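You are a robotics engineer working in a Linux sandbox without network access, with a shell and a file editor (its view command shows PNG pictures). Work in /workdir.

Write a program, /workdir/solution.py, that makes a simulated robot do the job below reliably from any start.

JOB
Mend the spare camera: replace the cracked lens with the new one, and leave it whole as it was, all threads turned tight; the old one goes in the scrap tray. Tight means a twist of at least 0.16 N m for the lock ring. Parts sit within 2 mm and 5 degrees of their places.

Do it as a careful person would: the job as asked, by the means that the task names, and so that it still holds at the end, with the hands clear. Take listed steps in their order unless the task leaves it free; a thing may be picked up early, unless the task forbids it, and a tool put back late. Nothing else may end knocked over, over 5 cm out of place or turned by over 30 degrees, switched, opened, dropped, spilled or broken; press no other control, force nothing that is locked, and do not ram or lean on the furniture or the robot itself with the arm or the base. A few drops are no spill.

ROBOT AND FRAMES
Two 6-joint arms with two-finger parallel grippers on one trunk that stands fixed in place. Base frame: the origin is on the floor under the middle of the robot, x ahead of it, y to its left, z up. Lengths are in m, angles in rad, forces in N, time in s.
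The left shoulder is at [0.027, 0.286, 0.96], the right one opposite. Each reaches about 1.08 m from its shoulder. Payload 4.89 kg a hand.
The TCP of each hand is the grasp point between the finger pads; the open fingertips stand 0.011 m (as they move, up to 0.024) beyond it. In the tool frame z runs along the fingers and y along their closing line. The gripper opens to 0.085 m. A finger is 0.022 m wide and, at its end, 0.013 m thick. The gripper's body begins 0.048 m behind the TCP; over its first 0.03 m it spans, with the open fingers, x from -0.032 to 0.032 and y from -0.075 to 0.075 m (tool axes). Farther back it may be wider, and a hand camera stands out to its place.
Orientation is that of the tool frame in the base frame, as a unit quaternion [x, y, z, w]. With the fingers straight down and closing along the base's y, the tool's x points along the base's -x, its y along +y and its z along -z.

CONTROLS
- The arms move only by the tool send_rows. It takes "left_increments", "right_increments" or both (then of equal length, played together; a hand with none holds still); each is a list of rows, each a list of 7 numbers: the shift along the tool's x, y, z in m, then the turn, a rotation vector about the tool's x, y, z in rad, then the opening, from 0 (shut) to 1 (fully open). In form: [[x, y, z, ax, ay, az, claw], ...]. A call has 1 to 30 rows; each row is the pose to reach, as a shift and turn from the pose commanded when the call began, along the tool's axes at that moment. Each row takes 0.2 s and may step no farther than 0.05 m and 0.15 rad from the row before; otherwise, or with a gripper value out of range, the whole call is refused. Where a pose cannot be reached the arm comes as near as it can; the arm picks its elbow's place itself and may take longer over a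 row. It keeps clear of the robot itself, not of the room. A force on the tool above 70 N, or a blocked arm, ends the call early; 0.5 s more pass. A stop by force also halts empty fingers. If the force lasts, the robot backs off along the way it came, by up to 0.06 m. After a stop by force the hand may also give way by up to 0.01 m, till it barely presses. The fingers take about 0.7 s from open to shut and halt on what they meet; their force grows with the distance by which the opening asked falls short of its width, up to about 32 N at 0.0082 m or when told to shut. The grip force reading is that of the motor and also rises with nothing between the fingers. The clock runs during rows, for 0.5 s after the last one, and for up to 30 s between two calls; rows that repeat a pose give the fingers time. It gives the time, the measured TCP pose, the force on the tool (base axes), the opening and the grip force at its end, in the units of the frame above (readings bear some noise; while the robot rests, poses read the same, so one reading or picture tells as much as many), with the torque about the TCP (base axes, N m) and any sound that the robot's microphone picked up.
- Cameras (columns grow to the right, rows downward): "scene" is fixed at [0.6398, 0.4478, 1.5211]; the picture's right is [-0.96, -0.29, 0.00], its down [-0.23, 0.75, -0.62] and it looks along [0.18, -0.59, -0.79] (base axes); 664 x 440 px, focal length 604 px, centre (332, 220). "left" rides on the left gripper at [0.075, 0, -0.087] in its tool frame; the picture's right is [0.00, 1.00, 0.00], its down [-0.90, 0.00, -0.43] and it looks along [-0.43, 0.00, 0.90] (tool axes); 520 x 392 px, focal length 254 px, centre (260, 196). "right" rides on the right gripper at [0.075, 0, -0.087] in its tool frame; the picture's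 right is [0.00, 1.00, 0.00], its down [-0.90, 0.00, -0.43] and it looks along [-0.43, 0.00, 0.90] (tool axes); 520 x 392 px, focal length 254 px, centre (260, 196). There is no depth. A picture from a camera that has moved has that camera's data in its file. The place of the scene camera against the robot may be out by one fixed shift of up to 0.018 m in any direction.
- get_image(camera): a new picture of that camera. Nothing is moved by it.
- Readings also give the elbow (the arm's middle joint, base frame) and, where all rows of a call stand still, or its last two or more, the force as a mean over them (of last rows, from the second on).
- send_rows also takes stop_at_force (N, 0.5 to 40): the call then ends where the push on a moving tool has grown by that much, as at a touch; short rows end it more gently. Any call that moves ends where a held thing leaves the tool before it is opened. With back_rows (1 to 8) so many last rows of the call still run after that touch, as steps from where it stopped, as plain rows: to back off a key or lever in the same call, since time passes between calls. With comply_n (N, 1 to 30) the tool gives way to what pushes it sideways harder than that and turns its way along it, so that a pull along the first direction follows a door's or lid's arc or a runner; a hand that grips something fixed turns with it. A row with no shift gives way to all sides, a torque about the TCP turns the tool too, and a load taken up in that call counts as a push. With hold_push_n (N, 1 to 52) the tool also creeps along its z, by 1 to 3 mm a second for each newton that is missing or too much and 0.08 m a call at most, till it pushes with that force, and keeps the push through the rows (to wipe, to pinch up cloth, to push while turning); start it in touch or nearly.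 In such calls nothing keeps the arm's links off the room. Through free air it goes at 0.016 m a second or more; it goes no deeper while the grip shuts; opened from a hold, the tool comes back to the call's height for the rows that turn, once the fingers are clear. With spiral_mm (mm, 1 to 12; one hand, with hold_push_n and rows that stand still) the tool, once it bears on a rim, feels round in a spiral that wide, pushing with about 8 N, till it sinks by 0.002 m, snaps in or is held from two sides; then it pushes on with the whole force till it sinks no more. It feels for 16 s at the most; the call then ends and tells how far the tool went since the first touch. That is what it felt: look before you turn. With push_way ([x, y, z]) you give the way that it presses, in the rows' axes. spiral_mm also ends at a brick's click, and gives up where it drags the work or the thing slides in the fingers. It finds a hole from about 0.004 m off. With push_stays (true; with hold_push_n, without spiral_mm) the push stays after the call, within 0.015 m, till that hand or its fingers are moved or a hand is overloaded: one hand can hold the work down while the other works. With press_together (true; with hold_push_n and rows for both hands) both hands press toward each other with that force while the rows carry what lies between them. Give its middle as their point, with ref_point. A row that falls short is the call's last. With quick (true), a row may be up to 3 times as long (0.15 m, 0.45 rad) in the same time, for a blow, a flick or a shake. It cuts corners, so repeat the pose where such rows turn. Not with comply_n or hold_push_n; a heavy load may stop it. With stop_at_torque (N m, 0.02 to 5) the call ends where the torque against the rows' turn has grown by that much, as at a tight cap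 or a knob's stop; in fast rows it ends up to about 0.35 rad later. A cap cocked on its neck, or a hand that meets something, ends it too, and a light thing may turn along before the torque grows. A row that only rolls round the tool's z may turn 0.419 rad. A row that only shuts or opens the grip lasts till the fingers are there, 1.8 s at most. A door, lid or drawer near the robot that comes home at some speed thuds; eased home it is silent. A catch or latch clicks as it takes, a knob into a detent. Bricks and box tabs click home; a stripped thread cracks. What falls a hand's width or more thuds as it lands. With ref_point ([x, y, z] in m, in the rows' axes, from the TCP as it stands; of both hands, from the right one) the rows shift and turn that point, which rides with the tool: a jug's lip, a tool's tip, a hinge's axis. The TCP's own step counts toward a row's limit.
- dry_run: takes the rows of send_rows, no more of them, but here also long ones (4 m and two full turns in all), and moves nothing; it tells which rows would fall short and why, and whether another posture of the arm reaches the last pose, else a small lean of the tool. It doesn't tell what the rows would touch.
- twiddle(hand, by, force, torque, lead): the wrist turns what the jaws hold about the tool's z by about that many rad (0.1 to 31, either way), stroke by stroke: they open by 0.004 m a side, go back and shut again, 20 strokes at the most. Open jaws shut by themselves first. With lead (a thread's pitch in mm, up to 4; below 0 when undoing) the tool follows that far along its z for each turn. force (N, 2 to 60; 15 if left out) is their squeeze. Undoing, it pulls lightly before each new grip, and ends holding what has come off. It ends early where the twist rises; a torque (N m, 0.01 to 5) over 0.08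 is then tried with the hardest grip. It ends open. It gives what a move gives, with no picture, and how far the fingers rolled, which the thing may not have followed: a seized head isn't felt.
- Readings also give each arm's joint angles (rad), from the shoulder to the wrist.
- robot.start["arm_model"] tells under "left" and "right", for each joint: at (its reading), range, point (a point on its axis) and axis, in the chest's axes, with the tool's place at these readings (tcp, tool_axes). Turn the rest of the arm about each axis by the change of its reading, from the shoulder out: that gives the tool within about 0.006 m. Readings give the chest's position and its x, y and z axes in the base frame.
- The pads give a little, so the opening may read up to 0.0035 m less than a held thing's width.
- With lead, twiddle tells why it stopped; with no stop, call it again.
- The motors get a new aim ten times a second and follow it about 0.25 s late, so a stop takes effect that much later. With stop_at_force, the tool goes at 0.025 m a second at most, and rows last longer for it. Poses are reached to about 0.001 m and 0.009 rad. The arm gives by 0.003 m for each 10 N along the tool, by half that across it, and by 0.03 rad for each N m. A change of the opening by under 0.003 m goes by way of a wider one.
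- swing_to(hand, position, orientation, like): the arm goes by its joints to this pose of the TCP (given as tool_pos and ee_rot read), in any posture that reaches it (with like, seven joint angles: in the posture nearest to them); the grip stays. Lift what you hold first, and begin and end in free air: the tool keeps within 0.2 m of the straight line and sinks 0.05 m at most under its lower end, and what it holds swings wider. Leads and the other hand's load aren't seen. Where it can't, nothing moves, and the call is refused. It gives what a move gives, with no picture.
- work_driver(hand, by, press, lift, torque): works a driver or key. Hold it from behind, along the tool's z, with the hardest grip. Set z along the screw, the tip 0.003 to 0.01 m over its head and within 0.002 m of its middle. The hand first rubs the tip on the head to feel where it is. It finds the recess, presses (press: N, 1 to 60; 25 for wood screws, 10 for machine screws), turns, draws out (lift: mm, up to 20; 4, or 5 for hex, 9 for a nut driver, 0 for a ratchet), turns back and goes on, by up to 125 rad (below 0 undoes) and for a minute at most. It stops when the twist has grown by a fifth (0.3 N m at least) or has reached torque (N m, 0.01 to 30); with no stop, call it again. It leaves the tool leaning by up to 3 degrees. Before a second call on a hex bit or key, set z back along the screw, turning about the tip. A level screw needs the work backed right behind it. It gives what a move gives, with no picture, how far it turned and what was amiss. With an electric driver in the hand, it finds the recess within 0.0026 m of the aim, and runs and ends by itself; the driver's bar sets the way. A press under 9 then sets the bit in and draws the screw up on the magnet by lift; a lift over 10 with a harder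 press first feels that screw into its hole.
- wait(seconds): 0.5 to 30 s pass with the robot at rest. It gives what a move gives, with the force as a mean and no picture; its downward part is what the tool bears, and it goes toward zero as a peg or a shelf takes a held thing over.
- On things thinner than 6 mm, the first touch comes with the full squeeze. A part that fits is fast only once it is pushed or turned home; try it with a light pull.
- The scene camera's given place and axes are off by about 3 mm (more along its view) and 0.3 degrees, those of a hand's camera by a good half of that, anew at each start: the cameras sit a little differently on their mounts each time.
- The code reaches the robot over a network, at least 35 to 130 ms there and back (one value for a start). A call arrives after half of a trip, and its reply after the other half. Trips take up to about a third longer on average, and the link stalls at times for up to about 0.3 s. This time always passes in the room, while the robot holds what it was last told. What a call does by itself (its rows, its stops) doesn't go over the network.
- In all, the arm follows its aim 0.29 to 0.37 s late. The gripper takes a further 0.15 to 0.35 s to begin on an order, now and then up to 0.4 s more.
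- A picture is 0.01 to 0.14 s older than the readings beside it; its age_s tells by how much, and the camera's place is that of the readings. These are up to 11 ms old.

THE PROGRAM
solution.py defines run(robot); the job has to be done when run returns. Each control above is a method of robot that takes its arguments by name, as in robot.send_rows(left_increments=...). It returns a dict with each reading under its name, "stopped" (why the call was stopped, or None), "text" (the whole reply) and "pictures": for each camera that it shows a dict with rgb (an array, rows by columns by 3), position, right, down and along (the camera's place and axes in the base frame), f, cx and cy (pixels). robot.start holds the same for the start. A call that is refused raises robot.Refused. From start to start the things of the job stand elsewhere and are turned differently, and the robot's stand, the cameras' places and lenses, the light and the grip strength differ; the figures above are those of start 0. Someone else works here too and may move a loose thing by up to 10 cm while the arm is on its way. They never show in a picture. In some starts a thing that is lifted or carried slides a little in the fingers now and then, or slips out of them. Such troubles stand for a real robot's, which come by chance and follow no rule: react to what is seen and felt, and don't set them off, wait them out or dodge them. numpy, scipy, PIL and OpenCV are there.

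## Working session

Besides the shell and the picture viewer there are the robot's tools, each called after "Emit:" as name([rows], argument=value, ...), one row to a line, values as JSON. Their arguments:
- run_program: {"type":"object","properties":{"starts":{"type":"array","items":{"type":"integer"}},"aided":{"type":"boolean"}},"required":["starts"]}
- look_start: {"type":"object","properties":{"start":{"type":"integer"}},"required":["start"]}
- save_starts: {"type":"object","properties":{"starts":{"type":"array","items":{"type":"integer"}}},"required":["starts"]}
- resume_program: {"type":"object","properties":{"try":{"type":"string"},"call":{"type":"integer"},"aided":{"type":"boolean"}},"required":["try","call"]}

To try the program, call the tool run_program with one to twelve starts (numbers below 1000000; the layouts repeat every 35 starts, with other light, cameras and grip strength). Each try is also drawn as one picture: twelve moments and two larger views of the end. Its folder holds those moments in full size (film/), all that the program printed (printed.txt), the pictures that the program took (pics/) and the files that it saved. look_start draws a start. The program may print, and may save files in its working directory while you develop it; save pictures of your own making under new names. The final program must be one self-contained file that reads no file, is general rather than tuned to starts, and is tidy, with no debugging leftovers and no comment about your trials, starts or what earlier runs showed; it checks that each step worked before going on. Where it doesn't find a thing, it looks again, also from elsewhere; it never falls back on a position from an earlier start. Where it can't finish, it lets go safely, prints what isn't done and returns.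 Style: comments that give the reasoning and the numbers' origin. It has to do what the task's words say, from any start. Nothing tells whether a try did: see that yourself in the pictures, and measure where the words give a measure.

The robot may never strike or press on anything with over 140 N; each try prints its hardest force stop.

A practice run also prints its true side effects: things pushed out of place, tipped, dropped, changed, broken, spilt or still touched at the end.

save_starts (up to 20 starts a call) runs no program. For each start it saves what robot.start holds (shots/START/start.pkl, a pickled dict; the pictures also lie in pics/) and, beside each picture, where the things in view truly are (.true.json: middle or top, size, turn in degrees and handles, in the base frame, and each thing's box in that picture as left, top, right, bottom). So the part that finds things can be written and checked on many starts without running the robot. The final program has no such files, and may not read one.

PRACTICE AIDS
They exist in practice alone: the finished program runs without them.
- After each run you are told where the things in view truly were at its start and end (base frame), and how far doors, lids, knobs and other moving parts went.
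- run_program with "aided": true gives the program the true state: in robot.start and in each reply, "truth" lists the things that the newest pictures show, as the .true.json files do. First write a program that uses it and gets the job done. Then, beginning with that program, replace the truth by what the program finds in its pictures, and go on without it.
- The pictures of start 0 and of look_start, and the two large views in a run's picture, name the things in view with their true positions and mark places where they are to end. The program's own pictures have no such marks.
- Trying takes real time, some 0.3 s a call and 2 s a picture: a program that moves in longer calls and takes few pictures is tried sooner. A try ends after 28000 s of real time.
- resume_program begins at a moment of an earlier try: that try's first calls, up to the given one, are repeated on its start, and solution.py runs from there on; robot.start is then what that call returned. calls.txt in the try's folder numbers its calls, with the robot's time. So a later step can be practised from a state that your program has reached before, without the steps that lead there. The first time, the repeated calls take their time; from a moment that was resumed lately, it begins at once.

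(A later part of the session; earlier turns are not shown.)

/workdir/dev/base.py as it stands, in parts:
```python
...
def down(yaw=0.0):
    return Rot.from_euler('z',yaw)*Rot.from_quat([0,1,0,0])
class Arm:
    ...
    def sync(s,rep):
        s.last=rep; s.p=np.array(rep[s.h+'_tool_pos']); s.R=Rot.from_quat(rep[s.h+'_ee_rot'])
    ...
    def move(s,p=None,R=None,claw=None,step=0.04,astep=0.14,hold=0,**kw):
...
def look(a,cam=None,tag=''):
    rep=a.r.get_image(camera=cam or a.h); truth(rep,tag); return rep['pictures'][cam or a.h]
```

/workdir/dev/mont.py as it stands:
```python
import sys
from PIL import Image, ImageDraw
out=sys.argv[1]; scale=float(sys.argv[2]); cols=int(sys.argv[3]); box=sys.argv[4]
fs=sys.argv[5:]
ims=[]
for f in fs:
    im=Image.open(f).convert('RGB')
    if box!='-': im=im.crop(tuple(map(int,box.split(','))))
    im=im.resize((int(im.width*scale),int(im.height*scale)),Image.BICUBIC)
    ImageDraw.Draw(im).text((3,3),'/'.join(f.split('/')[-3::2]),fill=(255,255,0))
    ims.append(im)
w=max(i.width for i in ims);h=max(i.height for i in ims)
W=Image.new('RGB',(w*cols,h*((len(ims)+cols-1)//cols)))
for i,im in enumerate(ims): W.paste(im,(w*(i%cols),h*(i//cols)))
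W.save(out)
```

```bash
cd /workdir; cat > dev/show.sh <<'E'
grep -v '^ *\["right joints allow[^,]*, [^,]*\]"\]$' $1/printed.txt | grep -v '^ *\["left joints allow[^,]*, [^,]*\]"\]$' | sed "s/('new lens/(N/; s/('lens hood/(H/; s/('lock ring/(R/; s/('cracked lens/(C/" | cut -c1-330
E
bash dev/show.sh runs/005_start4;  cat runs/005_start4/calls.txt | tail -3; p=runs/005_start4/pics; ls $p; python3 dev/mont.py /tmp/m.png 2 4 130,90,390,352 $(ls $p/*right.png | tail -n 12)
```

```text
move t 190.7 p [0.7298, -0.0404, 0.8707] yaw 2.971 F [0.5, 0.2, 0.6] M [0.02, 0.0, 0.01] w 0.0497 g 38.2 j7 -2.627 stop None
   TRUTH  [(N', [0.724, -0.151, 0.764], -165.0, 0, [0.75, 0.778]), (H', [0.73, -0.04, 0.809], -90.0, 0, [0.795, 0.823]), (R', [0.73, -0.04, 0.854], 19.0, 1, [0.846, 0.862]), (C', [0.73, -0.04, 0.797], -90.0, 0, [0.783, 0.811])]
move t 193.7 p [0.7303, -0.0404, 0.8704] yaw 1.501 F [0.3, 0.7, -0.3] M [0.01, 0.0, 0.0] w 0.0497 g 39.1 j7 -1.162 stop None
move t 196.7 p [0.7302, -0.0405, 0.8702] yaw 0.006 F [-0.2, 0.2, 0.3] M [-0.02, 0.02, 0.02] w 0.0497 g 38.6 j7 0.335 stop None
move t 198.0 p [0.6401, -0.0418, 0.8714] yaw 0.006 F [0.3, 0.0, -0.7] M [-0.02, -0.02, 0.02] w 0.0497 g 38.9 j7 0.377 stop None
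   TRUTH  [(N', [0.724, -0.151, 0.764], -165.0, 0, [0.75, 0.778]), (H', [0.73, -0.04, 0.809], -90.0, 0, [0.795, 0.823]), (R', [0.64, -0.042, 0.855], -151.0, 1, [0.847, 0.863]), (C', [0.73, -0.04, 0.797], -90.0, 0, [0.783, 0.811])]
move t 199.3 p [0.6398, -0.0403, 0.7895] yaw 0.006 F [-0.5, -0.2, -0.2] M [-0.03, 0.0, -0.04] w 0.0488 g 37.8 j7 0.379 stop None
   TRUTH  [(N', [0.724, -0.151, 0.764], -165.0, 0, [0.75, 0.778]), (H', [0.73, -0.04, 0.809], -90.0, 0, [0.795, 0.823]), (R', [0.64, -0.04, 0.773], -146.0, 1, [0.765, 0.781]), (C', [0.73, -0.04, 0.797], -90.0, 0, [0.783, 0.811])]
move t 201.6 p [0.6397, -0.0402, 0.7744] yaw 0.006 F [-0.2, 0.3, 0.5] M [0.02, 0.02, 0.02] w 0.0488 g 37.1 j7 0.379 stop stopped in row 8 (right hand): the force on the tool changed by as much as was asked; the commanded pose now lies on the row's line, as far along as the tool got
     ["right joints allow a turn about the tool's z of: [2.618, -3.316]", "stopped in row 8 (right hand): the force on the tool changed by as much as was asked; the commanded pose now lies on the row's line, as far along as the tool got"]
   TRUTH  [(N', [0.724, -0.151, 0.764], -165.0, 0, [0.75, 0.778]), (H', [0.73, -0.04, 0.809], -90.0, 0, [0.795, 0.823]), (R', [0.64, -0.04, 0.758], -146.0, 1, [0.75, 0.766]), (C', [0.73, -0.04, 0.797], -90.0, 0, [0.783, 0.811])]
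move t 203.6 p [0.6396, -0.0402, 0.7745] yaw -0.002 F [-0.2, -0.1, -0.5] M [0.0, 0.04, -0.03] w 0.0684 g 0.0 j7 0.387 stop None
   TRUTH  [(N', [0.724, -0.151, 0.764], -165.0, 0, [0.75, 0.778]), (H', [0.73, -0.04, 0.809], -90.0, 0, [0.795, 0.823]), (R', [0.64, -0.04, 0.757], -146.0, 0, [0.75, 0.765]), (C', [0.73, -0.04, 0.797], -90.0, 0, [0.783, 0.811])]
move t 205.1 p [0.6403, -0.0404, 0.8717] yaw -0.002 F [-0.5, 0.0, 0.4] M [-0.01, 0.01, -0.01] w 0.0684 g 0.1 j7 0.387 stop None
   TRUTH  [(N', [0.724, -0.151, 0.764], -165.0, 0, [0.75, 0.778]), (H', [0.73, -0.04, 0.809], -90.0, 0, [0.795, 0.823]), (R', [0.64, -0.04, 0.757], -146.0, 0, [0.75, 0.765]), (C', [0.73, -0.04, 0.797], -90.0, 0, [0.783, 0.811])]
move t 206.5 p [0.731, -0.0406, 0.872] yaw -0.002 F [-0.3, -0.3, -0.1] M [0.01, -0.01, 0.0] w 0.0684 g 0.0 j7 0.342 stop None
   TRUTH  [(N', [0.724, -0.151, 0.764], -165.0, 0, [0.75, 0.778]), (H', [0.73, -0.04, 0.809], -90.0, 0, [0.795, 0.823]), (R', [0.64, -0.04, 0.757], -146.0, 0, [0.75, 0.765]), (C', [0.73, -0.04, 0.797], -90.0, 0, [0.783, 0.811])]
move t 208.4 p [0.7019, -0.0406, 0.8419] yaw -0.008 F [0.8, -0.6, 0.0] M [0.02, -0.03, 0.02] w 0.0684 g 0.1 j7 0.372 stop None
   TRUTH  [(N', [0.724, -0.151, 0.764], -165.0, 0, [0.75, 0.778]), (H', [0.73, -0.04, 0.809], -90.0, 0, [0.795, 0.823]), (R', [0.64, -0.04, 0.757], -146.0, 0, [0.75, 0.765]), (C', [0.73, -0.04, 0.797], -90.0, 0, [0.783, 0.811])]
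move t 210.2 p [0.731, -0.0407, 0.8695] yaw -0.006 F [-0.1, 0.0, -0.2] M [-0.03, 0.0, 0.01] w 0.0552 g 0.1 j7 0.346 stop None
move t 211.6 p [0.7309, -0.0408, 0.8276] yaw -0.006 F [0.9, -1.0, -0.5] M [0.0, 0.03, 0.03] w 0.0552 g 0.0 j7 0.346 stop None
   TRUTH  [(N', [0.724, -0.151, 0.764], -165.0, 0, [0.75, 0.778]), (H', [0.73, -0.04, 0.809], -90.0, 0, [0.795, 0.823]), (R', [0.64, -0.04, 0.757], -146.0, 0, [0.75, 0.765]), (C', [0.73, -0.04, 0.797], -90.0, 0, [0.783, 0.811])]
move t 213.9 p [0.7309, -0.0409, 0.8279] yaw -0.006 F [0.7, 0.1, 0.2] M [0.01, -0.02, 0.02] w 0.0351 g 38.5 j7 0.346 stop None
   TRUTH  [(N', [0.724, -0.151, 0.764], -165.0, 0, [0.75, 0.778]), (H', [0.731, -0.041, 0.809], -87.0, 0, [0.795, 0.823]), (R', [0.64, -0.04, 0.757], -146.0, 0, [0.75, 0.765]), (C', [0.73, -0.041, 0.797], -90.0, 0, [0.783, 0.811])]
move t 216.2 p [0.731, -0.0405, 0.8403] yaw -0.006 F [-0.1, -0.6, 0.2] M [0.0, 0.0, 0.03] w 0.0351 g 38.6 j7 0.346 stop None
   TRUTH  [(N', [0.724, -0.151, 0.764], -165.0, 0, [0.75, 0.778]), (H', [0.731, -0.041, 0.821], -87.0, 0, [0.807, 0.836]), (R', [0.64, -0.04, 0.757], -146.0, 0, [0.75, 0.765]), (C', [0.73, -0.04, 0.797], -90.0, 0, [0.783, 0.811])]
move t 218.6 p [0.7302, -0.0399, 0.88] yaw -0.006 F [0.4, 0.2, 0.7] M [0.01, 0.0, 0.01] w 0.0351 g 38.8 j7 0.346 stop None
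   TRUTH  [(N', [0.724, -0.151, 0.764], -165.0, 0, [0.75, 0.778]), (H', [0.73, -0.04, 0.861], -87.0, 0, [0.847, 0.875]), (R', [0.64, -0.04, 0.757], -146.0, 0, [0.75, 0.765]), (C', [0.73, -0.04, 0.797], -90.0, 0, [0.783, 0.811])]
43 216.2 s get_image
44 218.6 s send_rows
45 218.7 s get_image
026_right.json
026_right.png
028_right.json
028_right.png
032_right.json
032_right.png
035_right.json
035_right.png
037_right.json
037_right.png
039_right.json
039_right.png
041_right.json
041_right.png
043_right.json
043_right.png
045_right.json
045_right.png
049_right.json
049_right.png
051_right.json
051_right.png
053_right.json
053_right.png
055_right.json
055_right.png
```

View /tmp/m.png

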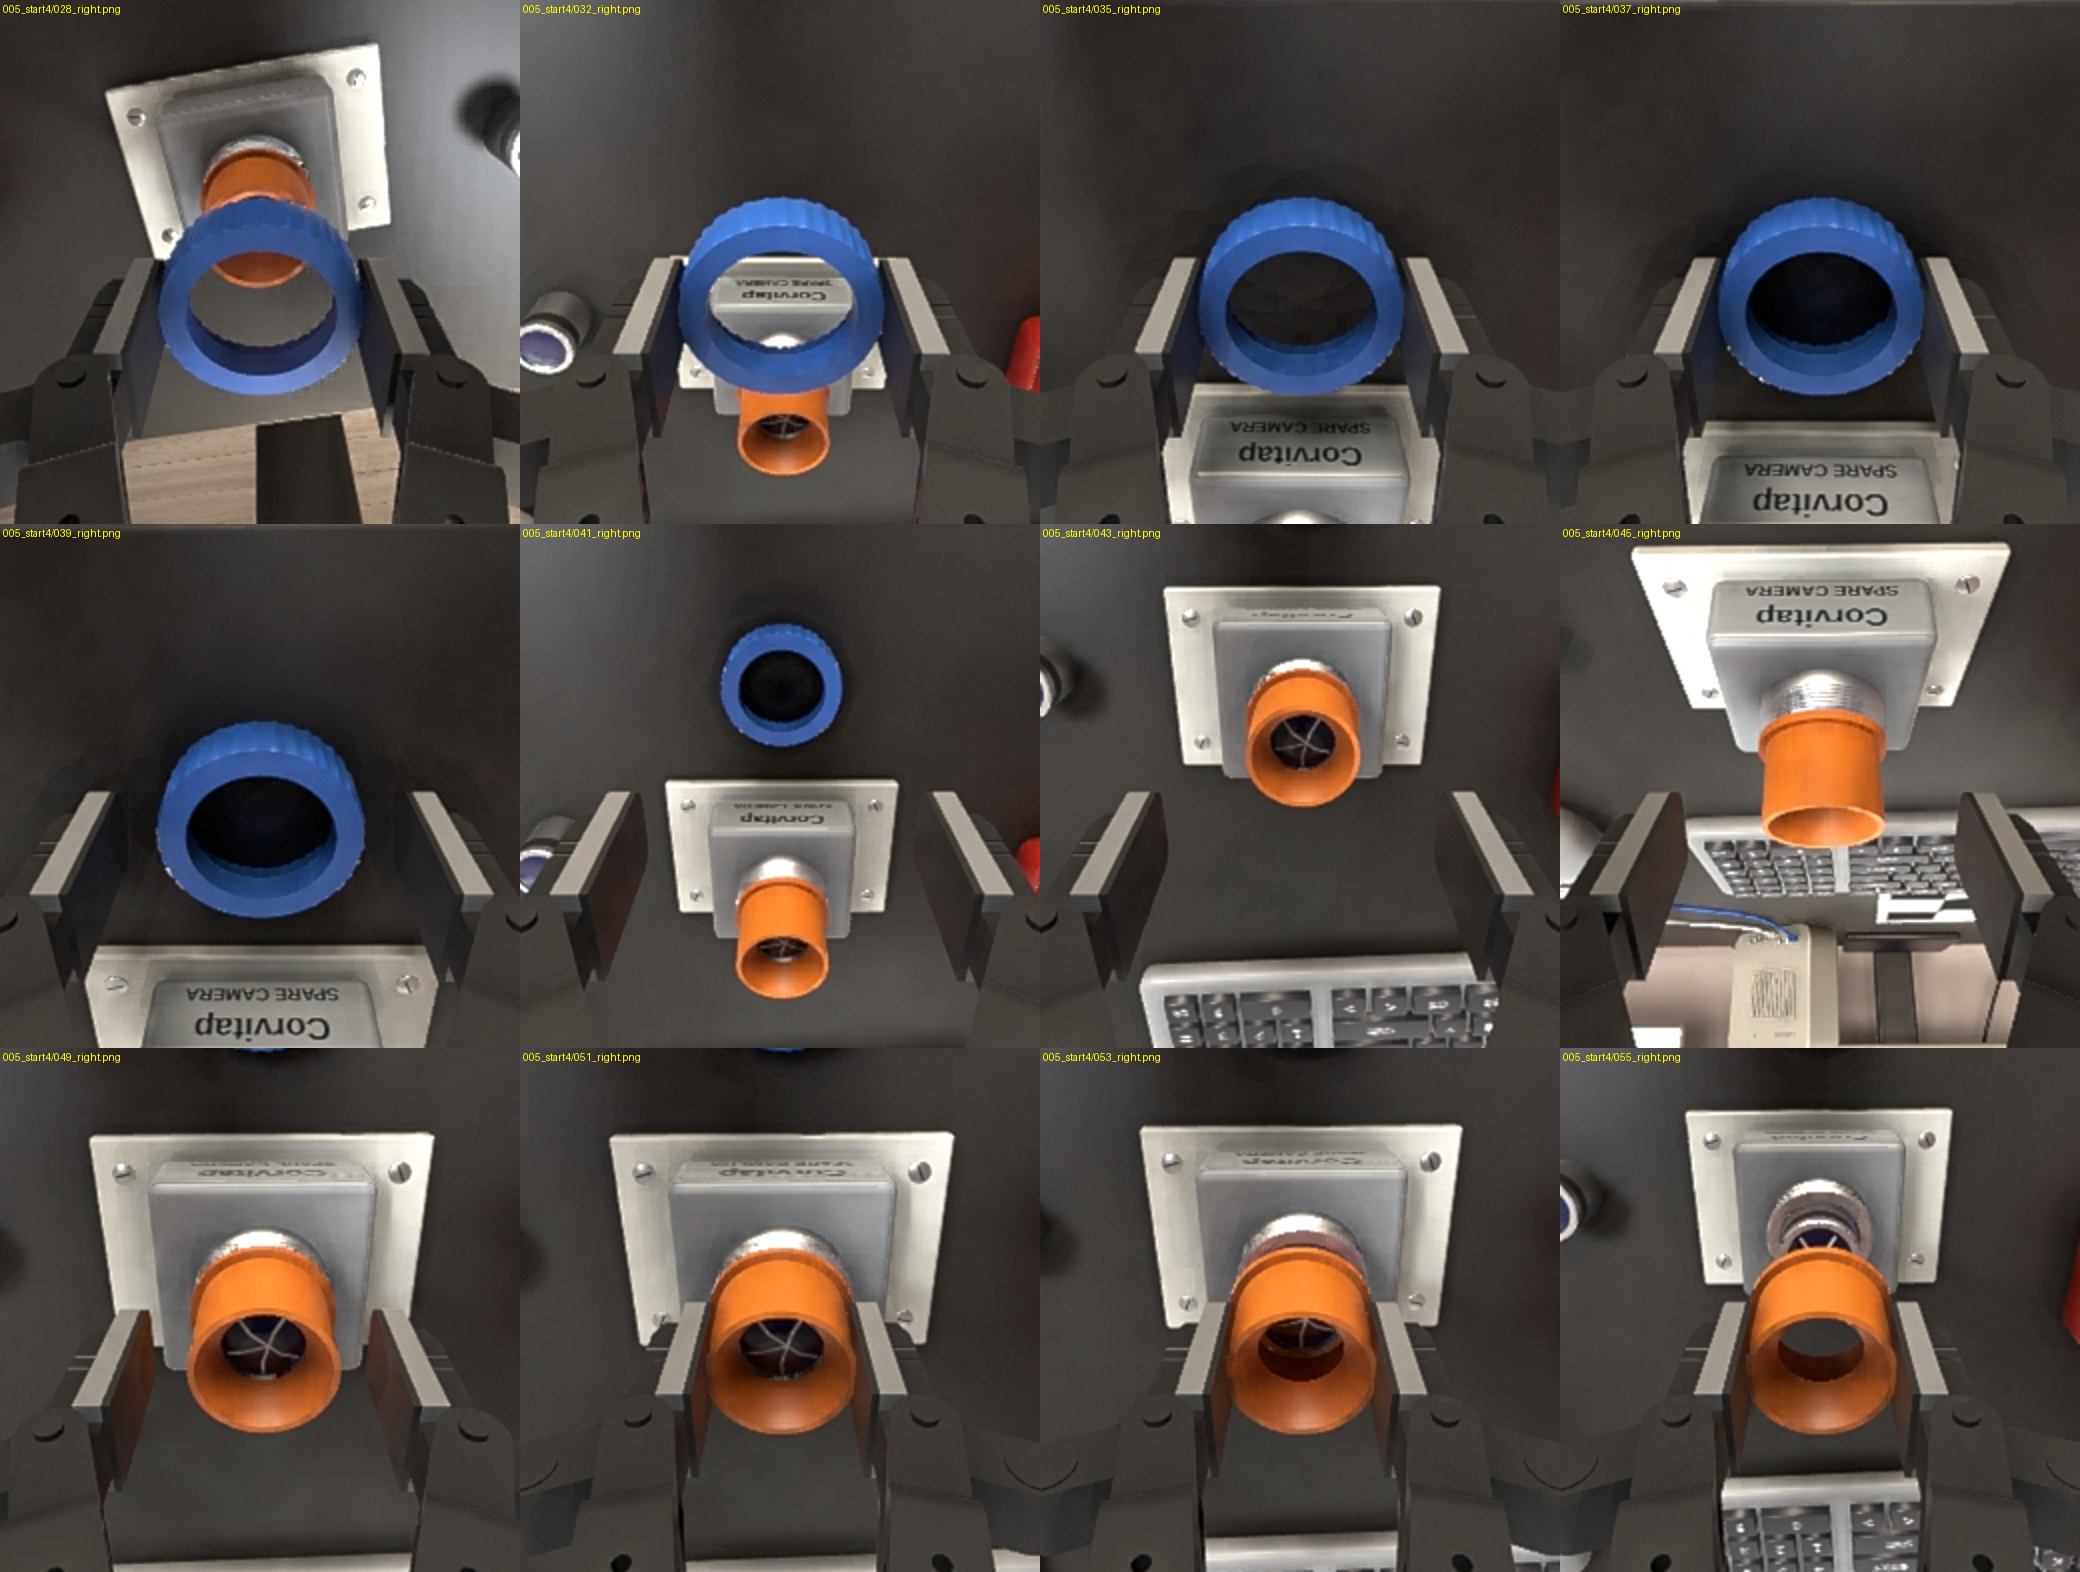

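```bash
cd /workdir; cat > dev/t4.py <<'E'
def run(robot):
    a=Arm(robot,'right'); a.claw=0; a.R=down()
    a.sync(robot.start)
    C=np.array([0.73,-0.04,0])
    P1=np.array([0.64,-0.04,0]); P2=np.array([0.64,-0.13,0])
    a.move(P2+[0,0,0.88],down())
    a.move(P2+[0,0,0.795]); look(a)
    a.move(P2+[0,0,0.77],step=0.003,stop_at_force=3); look(a)
    a.move(claw=0.65,hold=3); look(a)
    a.move(P2+[0,0,0.87]); look(a)
    a.move(C+[0,0,0.87]); look(a)
    R=Rot.from_euler('y',-0.6)*down()
    a.move(C+[0,0,0.8]-R.apply([0,0,0.04]),R); look(a)
    a.move(C+[0,0,0.87],down(),claw=0.55)
    a.move(C+[0,0,0.823],down(),step=0.02); look(a)
    a.move(claw=0.0); look(a)
    a.move(C+[0,0,0.84],step=0.002,stop_at_force=15); look(a)
    a.move(C+[0,0,0.88],step=0.01,stop_at_force=15); look(a)
    T=np.array([0.76,0.13,0])
    a.move(T+[0,0,0.88]); look(a)
    a.move(T+[0,0,0.81]);
    a.move(T+[0,0,0.78],step=0.003,stop_at_force=3); look(a)
    a.move(claw=0.5,hold=3); look(a)
    a.move(T+[0,0,0.88]); look(a)
    a.move(C+[0,0,0.88]); look(a)
    a.move(C+[0,0,0.83]); look(a)
    a.move(C+[0.05,0,0.83]); look(a)
    a.move(C+[0,0,0.8]-R.apply([0,0,0.04]),R); look(a)
    a.move(C+[0,0,0.88],down())
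E
cat dev/base.py dev/t4.py > solution.py
```

```text
(no output)
```

Emit:
resume_program(try="005_start4", call=45, aided=true)

```text
start 4: the program ran to its end; ended at 259 s after 40 calls; force stops 0; side effects: none; picture: runs/006_start4/film.png
truly, at the start (base frame, m): new lens middle [0.724, -0.151, 0.764], turned -165.0 degrees; lens hood middle [0.73, -0.04, 0.809], turned -90.0 degrees; lock ring middle [0.73, -0.04, 0.799], turned -90.0 degrees; cracked lens middle [0.73, -0.04, 0.797], turned -90.0 degrees; scrap tray top [0.76, 0.13, 0.754], turned -90.0 degrees; scrap tray middle [0.76, 0.13, 0.761], turned -90.0 degrees; computer mouse middle [0.92, -0.215, 0.769], turned -82.0 degrees
truly, at the end (base frame, m): new lens middle [0.724, -0.151, 0.764], turned -165.0 degrees; lens hood middle [0.64, -0.131, 0.764], turned -88.0 degrees; lock ring middle [0.64, -0.04, 0.757], turned -146.0 degrees; cracked lens middle [0.762, 0.13, 0.768], turned -90.0 degrees; scrap tray top [0.76, 0.13, 0.754], turned -90.0 degrees; scrap tray middle [0.76, 0.13, 0.761], turned -90.0 degrees; computer mouse middle [0.92, -0.215, 0.769], turned -82.0 degrees; keyboard middle [0.96, 0.09, 0.763], turned -87.0 degrees; servo battery box middle [1.025, -0.245, 0.76], turned -90.0 degrees
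81] yaw -0.002 F [0.3, 0.2, 0.2] M [0.01, 0.07, 0.01] w 0.0425 g 0.1 j7 0.515 stop None
     ["right joints allow a turn about the tool's z of: [2.443, -3.491]"]
   TRUTH  [('new lens', [0.724, -0.151, 0.764], -165.0, 0, [0.75, 0.778]), ('lens hood', [0.64, -0.131, 0.764], -88.0, 0, [0.75, 0.778]), ('lock ring', [0.64, -0.04, 0.757], -146.0, 0, [0.75, 0.765]), ('cracked lens', [0.762, 0.13, 0.768], -90.0, 0, [0.754, 0.782])]
move t 252.4 p [0.7295, -0.0416, 0.8796] yaw -0.002 F [0.4, 0.1, 0.0] M [0.08, 0.03, 0.0] w 0.0425 g 0.1 j7 0.34 stop None
     ["right joints allow a turn about the tool's z of: [2.618, -3.316]"]
   TRUTH  [('new lens', [0.724, -0.151, 0.764], -165.0, 0, [0.75, 0.778]), ('lens hood', [0.64, -0.131, 0.764], -88.0, 0, [0.75, 0.778]), ('lock ring', [0.64, -0.04, 0.757], -146.0, 0, [0.75, 0.765]), ('cracked lens', [0.762, 0.13, 0.768], -90.0, 0, [0.754, 0.782])]
move t 253.6 p [0.7301, -0.0406, 0.8307] yaw -0.002 F [-1.0, -0.3, -0.2] M [0.02, 0.03, -0.01] w 0.0425 g 0.0 j7 0.342 stop None
     ["right joints allow a turn about the tool's z of: [2.618, -3.316]"]
   TRUTH  [('new lens', [0.724, -0.151, 0.764], -165.0, 0, [0.75, 0.778]), ('lens hood', [0.64, -0.131, 0.764], -88.0, 0, [0.75, 0.778]), ('lock ring', [0.64, -0.04, 0.757], -146.0, 0, [0.75, 0.765]), ('cracked lens', [0.762, 0.13, 0.768], -90.0, 0, [0.754, 0.782])]
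move t 254.9 p [0.7814, -0.0411, 0.8287] yaw -0.002 F [-0.4, -0.2, 1.0] M [-0.02, 0.01, -0.03] w 0.0425 g 0.1 j7 0.319 stop None
     ["right joints allow a turn about the tool's z of: [2.618, -3.316]"]
   TRUTH  [('new lens', [0.724, -0.151, 0.764], -165.0, 0, [0.75, 0.778]), ('lens hood', [0.64, -0.131, 0.764], -88.0, 0, [0.75, 0.778]), ('lock ring', [0.64, -0.04, 0.757], -146.0, 0, [0.75, 0.765]), ('cracked lens', [0.762, 0.13, 0.768], -90.0, 0, [0.754, 0.782])]
move t 256.7 p [0.709, -0.0416, 0.8323] yaw 0.002 F [0.3, 0.4, -0.6] M [-0.02, -0.04, 0.04] w 0.0425 g 0.1 j7 0.354 stop None
     ["right joints allow a turn about the tool's z of: [2.618, -3.316]"]
   TRUTH  [('new lens', [0.724, -0.151, 0.764], -165.0, 0, [0.75, 0.778]), ('lens hood', [0.64, -0.131, 0.764], -88.0, 0, [0.75, 0.778]), ('lock ring', [0.64, -0.04, 0.757], -146.0, 0, [0.75, 0.765]), ('cracked lens', [0.762, 0.13, 0.768], -90.0, 0, [0.754, 0.782])]
move t 258.7 p [0.7323, -0.0413, 0.8793] yaw 0.000 F [-0.1, 0.5, 0.1] M [-0.05, 0.02, 0.01] w 0.0425 g 0.2 j7 0.337 stop None
     ["right joints allow a turn about the tool's z of: [2.618, -3.316]"]
```

```bash
cd /workdir; bash dev/show.sh runs/006_start4 | sed "s/\[(N'[^)]*), //" ;  cat runs/006_start4/calls.txt | tail -3; p=runs/006_start4/pics; python3 dev/mont.py /tmp/m.png 2.2 4 150,100,370,320 $(ls $p/*right.png | tail -n 16)
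```

```text
move t 220.4 p [0.6398, -0.1302, 0.882] yaw 0.004 F [0.5, -0.2, 0.2] M [-0.02, 0.0, 0.03] w 0.0353 g 38.6 j7 0.253 stop None
move t 221.8 p [0.64, -0.131, 0.7952] yaw 0.004 F [-0.5, 1.1, -0.4] M [0.01, 0.03, -0.01] w 0.0353 g 38.6 j7 0.251 stop None
   TRUTH  (H', [0.64, -0.131, 0.776], -88.0, 1, [0.762, 0.79]), (R', [0.64, -0.04, 0.757], -146.0, 0, [0.75, 0.765]), (C', [0.73, -0.04, 0.797], -90.0, 0, [0.783, 0.811])]
move t 223.8 p [0.6409, -0.1305, 0.7833] yaw 0.004 F [-0.4, 0.3, 0.8] M [0.0, -0.05, 0.01] w 0.0353 g 38.5 j7 0.251 stop stopped in row 7 (right hand): the force on the tool changed by as much as was asked; the commanded pose now lies on the row's line, as far along as the tool got
     ["right joints allow a turn about the tool's z of: [2.793, -3.316]", "stopped in row 7 (right hand): the force on the tool changed by as much as was asked; the commanded pose now lies on the row's line, as far along as the tool got"]
   TRUTH  (H', [0.641, -0.131, 0.764], -88.0, 0, [0.75, 0.778]), (R', [0.64, -0.04, 0.757], -146.0, 0, [0.75, 0.765]), (C', [0.73, -0.04, 0.797], -90.0, 0, [0.783, 0.811])]
move t 225.8 p [0.6403, -0.131, 0.7832] yaw 0.004 F [0.1, 0.2, -0.3] M [0.01, -0.03, 0.0] w 0.0549 g 0.0 j7 0.251 stop None
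   TRUTH  (H', [0.64, -0.131, 0.764], -88.0, 0, [0.75, 0.778]), (R', [0.64, -0.04, 0.757], -146.0, 0, [0.75, 0.765]), (C', [0.73, -0.04, 0.797], -90.0, 0, [0.783, 0.811])]
move t 227.3 p [0.6381, -0.1314, 0.8695] yaw 0.004 F [0.7, 0.1, -1.0] M [-0.01, -0.04, -0.01] w 0.0549 g 0.0 j7 0.251 stop None
   TRUTH  (H', [0.64, -0.131, 0.764], -88.0, 0, [0.75, 0.778]), (R', [0.64, -0.04, 0.757], -146.0, 0, [0.75, 0.765]), (C', [0.73, -0.04, 0.797], -90.0, 0, [0.783, 0.811])]
move t 229.0 p [0.7297, -0.0398, 0.8687] yaw 0.004 F [0.7, 0.4, -0.8] M [-0.02, 0.04, 0.01] w 0.0549 g 0.0 j7 0.339 stop None
   TRUTH  (H', [0.64, -0.131, 0.764], -88.0, 0, [0.75, 0.778]), (R', [0.64, -0.04, 0.757], -146.0, 0, [0.75, 0.765]), (C', [0.73, -0.04, 0.797], -90.0, 0, [0.783, 0.811])]
move t 230.9 p [0.7062, -0.0399, 0.8328] yaw 0.000 F [-0.2, -0.8, 0.0] M [0.03, -0.01, -0.01] w 0.0549 g 0.1 j7 0.361 stop None
   TRUTH  (H', [0.64, -0.131, 0.764], -88.0, 0, [0.75, 0.778]), (R', [0.64, -0.04, 0.757], -146.0, 0, [0.75, 0.765]), (C', [0.73, -0.04, 0.797], -90.0, 0, [0.783, 0.811])]
move t 232.8 p [0.7298, -0.04, 0.8699] yaw -0.002 F [-0.3, 0.3, -0.5] M [-0.02, -0.01, -0.02] w 0.0468 g 0.1 j7 0.342 stop None
move t 234.1 p [0.7278, -0.04, 0.8236] yaw -0.002 F [0.1, 0.3, 0.4] M [-0.01, -0.04, 0.0] w 0.0468 g 0.0 j7 0.344 stop None
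   TRUTH  (H', [0.64, -0.131, 0.764], -88.0, 0, [0.75, 0.778]), (R', [0.64, -0.04, 0.757], -146.0, 0, [0.75, 0.765]), (C', [0.73, -0.04, 0.797], -90.0, 0, [0.783, 0.811])]
move t 236.6 p [0.7278, -0.0401, 0.824] yaw -0.002 F [0.1, 0.0, 0.2] M [-0.03, 0.0, -0.05] w 0.0281 g 39.2 j7 0.344 stop None
   TRUTH  (H', [0.64, -0.131, 0.764], -88.0, 0, [0.75, 0.778]), (R', [0.64, -0.04, 0.757], -146.0, 0, [0.75, 0.765]), (C', [0.73, -0.04, 0.797], -90.0, 0, [0.783, 0.811])]
move t 239.2 p [0.73, -0.0403, 0.84] yaw -0.002 F [-0.1, 0.4, -0.1] M [0.03, -0.02, 0.0] w 0.0281 g 39.0 j7 0.342 stop None
   TRUTH  (H', [0.64, -0.131, 0.764], -88.0, 0, [0.75, 0.778]), (R', [0.64, -0.04, 0.757], -146.0, 0, [0.75, 0.765]), (C', [0.732, -0.04, 0.813], -90.0, 0, [0.799, 0.827])]
move t 241.7 p [0.7298, -0.0406, 0.8802] yaw -0.002 F [0.2, -0.1, -1.2] M [-0.02, 0.0, 0.0] w 0.0281 g 39.0 j7 0.342 stop None
   TRUTH  (H', [0.64, -0.131, 0.764], -88.0, 0, [0.75, 0.778]), (R', [0.64, -0.04, 0.757], -146.0, 0, [0.75, 0.765]), (C', [0.732, -0.04, 0.853], -90.0, 0, [0.839, 0.868])]
move t 243.6 p [0.7596, 0.1287, 0.8799] yaw -0.002 F [-0.4, 0.1, -0.9] M [0.0, 0.0, 0.02] w 0.0281 g 38.7 j7 0.515 stop None
   TRUTH  (H', [0.64, -0.131, 0.764], -88.0, 0, [0.75, 0.778]), (R', [0.64, -0.04, 0.757], -146.0, 0, [0.75, 0.765]), (C', [0.762, 0.129, 0.853], -90.0, 0, [0.839, 0.867])]
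move t 244.8 p [0.7592, 0.1291, 0.8108] yaw -0.002 F [0.7, 0.5, -0.2] M [-0.03, -0.02, -0.03] w 0.0281 g 38.7 j7 0.517 stop None
move t 247.0 p [0.7595, 0.1302, 0.795] yaw -0.002 F [-0.6, -0.4, 0.1] M [-0.01, 0.0, -0.01] w 0.0281 g 39.0 j7 0.517 stop stopped in row 8 (right hand): the force on the tool changed by as much as was asked; the commanded pose now lies on the row's line, as far along as the tool got
     ["right joints allow a turn about the tool's z of: [2.443, -3.491]", "stopped in row 8 (right hand): the force on the tool changed by as much as was asked; the commanded pose now lies on the row's line, as far along as the tool got"]
   TRUTH  (H', [0.64, -0.131, 0.764], -88.0, 0, [0.75, 0.778]), (R', [0.64, -0.04, 0.757], -146.0, 0, [0.75, 0.765]), (C', [0.762, 0.13, 0.768], -90.0, 0, [0.754, 0.782])]
move t 249.1 p [0.7595, 0.1302, 0.795] yaw -0.002 F [-0.8, 0.3, -0.2] M [-0.02, 0.01, 0.0] w 0.0425 g 0.1 j7 0.517 stop None
   TRUTH  (H', [0.64, -0.131, 0.764], -88.0, 0, [0.75, 0.778]), (R', [0.64, -0.04, 0.757], -146.0, 0, [0.75, 0.765]), (C', [0.762, 0.13, 0.768], -90.0, 0, [0.754, 0.782])]
move t 250.5 p [0.7595, 0.1285, 0.8781] yaw -0.002 F [0.3, 0.2, 0.2] M [0.01, 0.07, 0.01] w 0.0425 g 0.1 j7 0.515 stop None
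   TRUTH  (H', [0.64, -0.131, 0.764], -88.0, 0, [0.75, 0.778]), (R', [0.64, -0.04, 0.757], -146.0, 0, [0.75, 0.765]), (C', [0.762, 0.13, 0.768], -90.0, 0, [0.754, 0.782])]
move t 252.4 p [0.7295, -0.0416, 0.8796] yaw -0.002 F [0.4, 0.1, 0.0] M [0.08, 0.03, 0.0] w 0.0425 g 0.1 j7 0.34 stop None
   TRUTH  (H', [0.64, -0.131, 0.764], -88.0, 0, [0.75, 0.778]), (R', [0.64, -0.04, 0.757], -146.0, 0, [0.75, 0.765]), (C', [0.762, 0.13, 0.768], -90.0, 0, [0.754, 0.782])]
move t 253.6 p [0.7301, -0.0406, 0.8307] yaw -0.002 F [-1.0, -0.3, -0.2] M [0.02, 0.03, -0.01] w 0.0425 g 0.0 j7 0.342 stop None
   TRUTH  (H', [0.64, -0.131, 0.764], -88.0, 0, [0.75, 0.778]), (R', [0.64, -0.04, 0.757], -146.0, 0, [0.75, 0.765]), (C', [0.762, 0.13, 0.768], -90.0, 0, [0.754, 0.782])]
move t 254.9 p [0.7814, -0.0411, 0.8287] yaw -0.002 F [-0.4, -0.2, 1.0] M [-0.02, 0.01, -0.03] w 0.0425 g 0.1 j7 0.319 stop None
   TRUTH  (H', [0.64, -0.131, 0.764], -88.0, 0, [0.75, 0.778]), (R', [0.64, -0.04, 0.757], -146.0, 0, [0.75, 0.765]), (C', [0.762, 0.13, 0.768], -90.0, 0, [0.754, 0.782])]
move t 256.7 p [0.709, -0.0416, 0.8323] yaw 0.002 F [0.3, 0.4, -0.6] M [-0.02, -0.04, 0.04] w 0.0425 g 0.1 j7 0.354 stop None
   TRUTH  (H', [0.64, -0.131, 0.764], -88.0, 0, [0.75, 0.778]), (R', [0.64, -0.04, 0.757], -146.0, 0, [0.75, 0.765]), (C', [0.762, 0.13, 0.768], -90.0, 0, [0.754, 0.782])]
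move t 258.7 p [0.7323, -0.0413, 0.8793] yaw 0.000 F [-0.1, 0.5, 0.1] M [-0.05, 0.02, 0.01] w 0.0425 g 0.2 j7 0.337 stop None
83 256.7 s send_rows
84 256.8 s get_image
85 258.7 s send_rows
```

View /tmp/m.png

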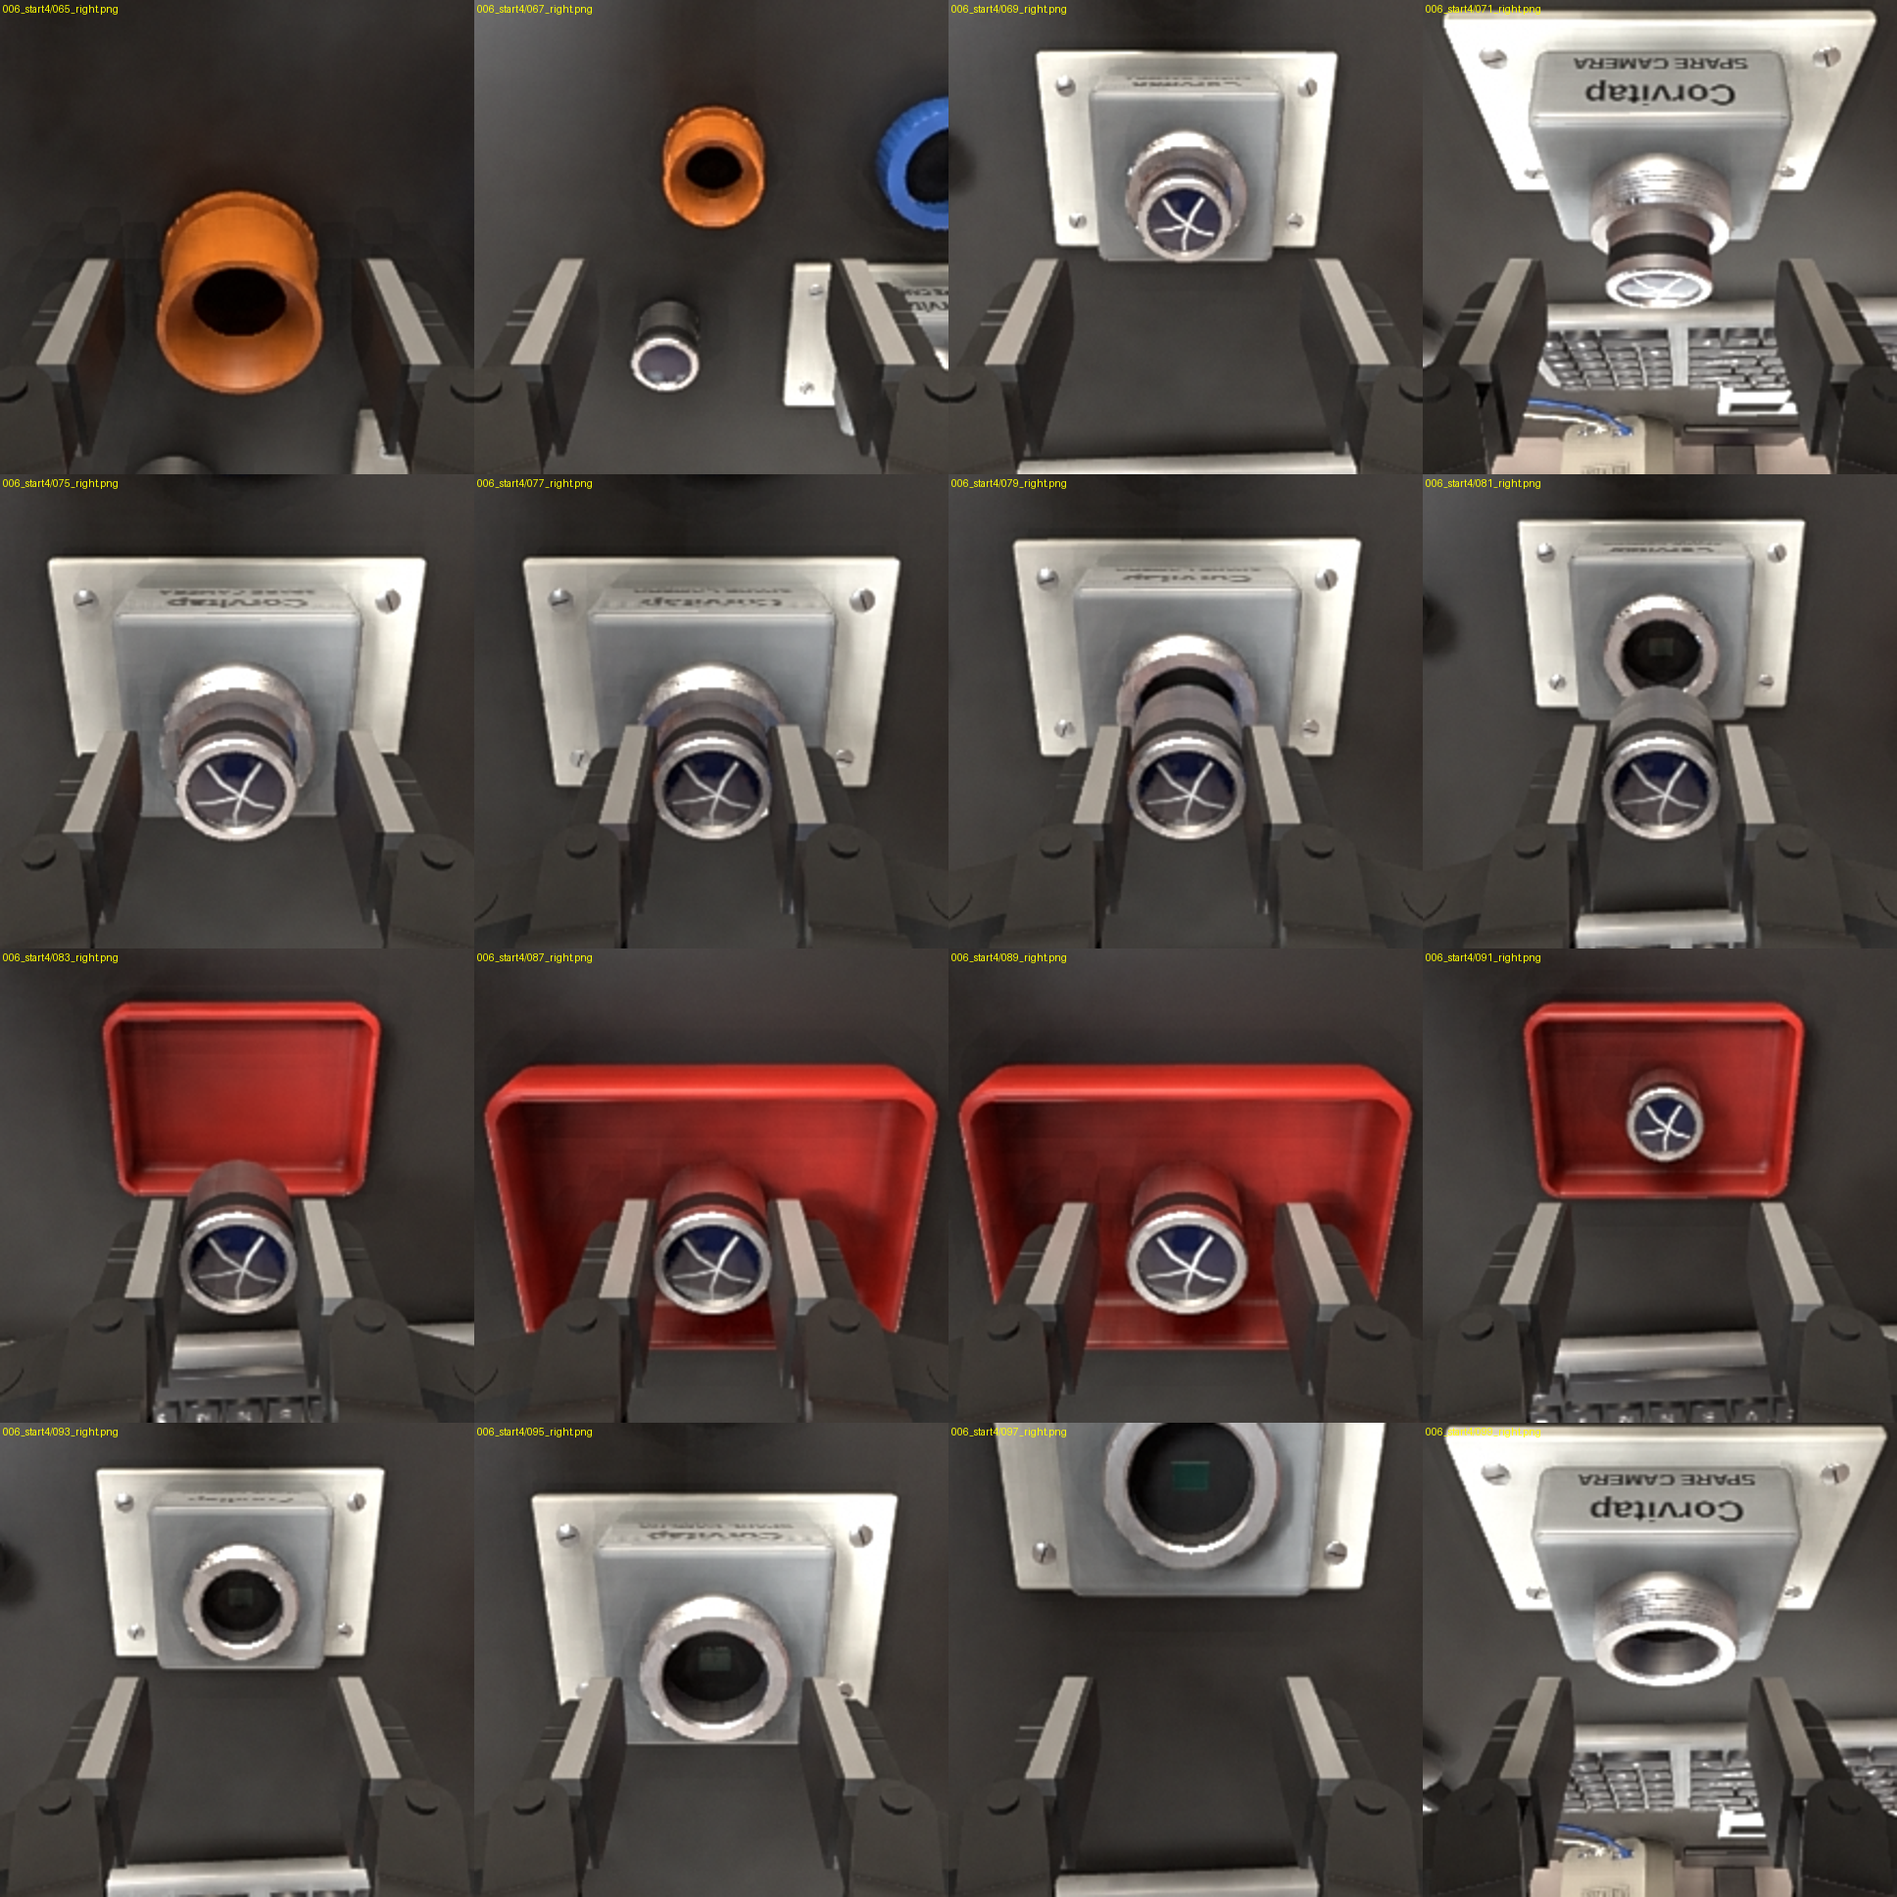

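```bash
cd /workdir; cat > dev/t5.py <<'E'
def run(robot):
    a=Arm(robot,'right'); a.log=lambda *x:None
    def pr(tag):
        r=a.last; R=Rot.from_quat(r['right_ee_rot'])
        print(tag,'t',r['clock'],'err mm',np.round((np.array(r['right_tool_pos'])-a.p)*1e3,1),'rot mrad',np.round((R*a.R.inv()).as_rotvec()*1e3,0),r['stopped'])
    rng=np.random.default_rng(0)
    for k in range(5):
        P=np.array([0.88,-0.04,0.87]) if k%2==0 else np.array([0.75,-0.2,0.87])
        a.move(P,down()); pr('fast')
        a.move(hold=3); pr(' hold')
        a.last=robot.wait(seconds=1); pr(' wait')
        a.move(P-[0,0,0.002]); pr(' 2mm down')
        a.move(P-[0,0,0.012],step=0.002); pr(' 10mm slow')
        a.move(P-[0,0,0.022],step=0.002,stop_at_force=5); pr(' 10mm guarded')
        e=a.p-np.array(a.last['right_tool_pos']); a.move(a.p+[0.0005,0,0]); pr(' +0.5x')
        a.move(a.p+[0,0.0005,0]); pr(' +0.5y')
        a.move(P,step=0.01); pr(' up')
    print(a.last['text'])
    print(robot.dry_run(right_increments=[[-0.2,0,0,0,0,0,1]]))
E
cat dev/base.py dev/t5.py > solution.py
```

```text
(no output)
```

Emit:
run_program(starts=[0], aided=true)

```text
start 0: the program ran to its end; ended at 65 s after 46 calls; force stops 0; side effects: none; picture: runs/007_start0/film.png
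truly, at the start (base frame, m): new lens middle [0.852, -0.151, 0.764], turned 141.0 degrees; lens hood middle [0.88, -0.04, 0.809], turned -90.0 degrees; lock ring middle [0.88, -0.04, 0.799], turned -90.0 degrees; cracked lens middle [0.88, -0.04, 0.797], turned -90.0 degrees; scrap tray top [0.91, 0.13, 0.754], turned -90.0 degrees
truly, at the end (base frame, m): new lens middle [0.852, -0.151, 0.764], turned 141.0 degrees; lens hood middle [0.88, -0.04, 0.809], turned -90.0 degrees; lock ring middle [0.88, -0.04, 0.799], turned -90.0 degrees; cracked lens middle [0.88, -0.04, 0.797], turned -90.0 degrees; scrap tray top [0.91, 0.13, 0.754], turned -90.0 degrees; scrap tray middle [0.91, 0.13, 0.761], turned -90.0 degrees; computer mouse middle [1.07, -0.215, 0.769], turned -82.0 degrees; keyboard middle [1.11, 0.09, 0.763], turned -87.0 degrees; servo battery box middle [1.175, -0.245, 0.76], turned -90.0 degrees
0.] None
 +0.5y t 63.4 err mm [ 0.1 -0.4  0. ] rot mrad [0. 0. 0.] None
 up t 64.7 err mm [-0.3 -0.2  1. ] rot mrad [0. 0. 0.] None
clock: 64.7
left_tool_pos: [0.5353, 0.1663, 1.1116]
left_ee_rot: [0.0, 1.0, 0.0, 0.0]
left_ft_force: [0.6, 0.7, 0.0]
left_moment: [0.01, 0.0, 0.01]
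left_width: 0.0854
left_grip_force: 0.1
left_joint angles: [0.239, 0.073, 0.0, 1.576, 1.649, 1.571, 0.239]
left_elbow: [0.0885, 0.4043, 1.3828]
right_tool_pos: [0.8797, -0.0402, 0.871]
right_ee_rot: [0.0, 1.0, 0.0, 0.0]
right_ft_force: [0.8, 0.5, 1.0]
right_moment: [-0.03, -0.04, -0.01]
right_width: 0.0853
right_grip_force: 0.1
right_joint angles: [0.284, 1.237, 0.0, 0.298, 1.536, 1.571, 0.286]
right_elbow: [0.4413, -0.2999, 1.1014]
right joints allow a turn about the tool's z of: [2.618, -3.316]
chest position: [-0.0001, -0.0002, 0.9601]
chest axes: [[1.0, 0.0, 0.0], [0.0, 1.0, 0.0], [0.0, 0.0, 1.0]]
{'stopped': None, 'text': 'right hand would fall short: row 1 (row 1: joint 3 at its end (1 is at the shoulder); short by 0.19 m and 0.0 rad; no clear posture reaches the last pose from here)', 'right hand would fall short': 'row 1 (row 1: joint 3 at its end (1 is at the shoulder); short by 0.19 m and 0.0 rad; no clear posture reaches the last pose from here)', 'truth': [{'name': 'new lens', 'centre': [0.852, -0.151, 0.764], 'size': [0.028, 0.028, 0.028], 'yaw': 141.0, 'tilt': 0, 'foot_top_z': [0.75, 0.778]}, {'name': 'lens hood', 'centre': [0.88, -0.04, 0.809], 'size': [0.04, 0.04, 0.028], 'yaw': -90.0, 'tilt': 0, 'foot_top_z': [0.795, 0.823]}, {'name': 'lock ring', 'centre': [0.88, -0.04, 0.799], 'size': [0.05, 0.05, 0.015], 'yaw': -90.0, 'tilt': 0, 'foot_top_z': [0.791, 0.806]}, {'name': 'cracked lens', 'centre': [0.88, -0.04, 0.797], 'size': [0.028, 0.028, 0.028], 'yaw': -90.0, 'tilt': 0, 'foot_top_z': [0.783, 0.811]}, {'name': 'scrap tray', 'top': [0.91, 0.13, 0.754], 'size': [0.092, 0.067], 'yaw': -90.0}, {'name': 'scrap tray', 'centre': [0.91, 0.13, 0.761], 'size': [0.1, 0.075, 0.022], 'yaw': -90.0, 'tilt': 0, 'foot_top_z': [0.75, 0.772]}, {'name': 'computer mouse',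 'centre': [1.07, -0.215, 0.769], 'size': [0.063, 0.112, 0.038], 'yaw': -82.0, 'tilt': 0, 'foot_top_z': [0.75, 0.788]}, {'name': 'keyboard', 'centre': [1.11, 0.09, 0.763], 'size': [0.44, 0.135, 0.026], 'yaw': -87.0, 'tilt': 0, 'foot_top_z': [0.75, 0.776]}, {'name': 'servo battery box', 'centre': [1.175, -0.245, 0.76], 'size': [0.066, 0.07, 0.02], 'yaw': -90.0, 'tilt': 0, 'foot_top_z': [0.75, 0.77]}], 'pictures': {}}
```

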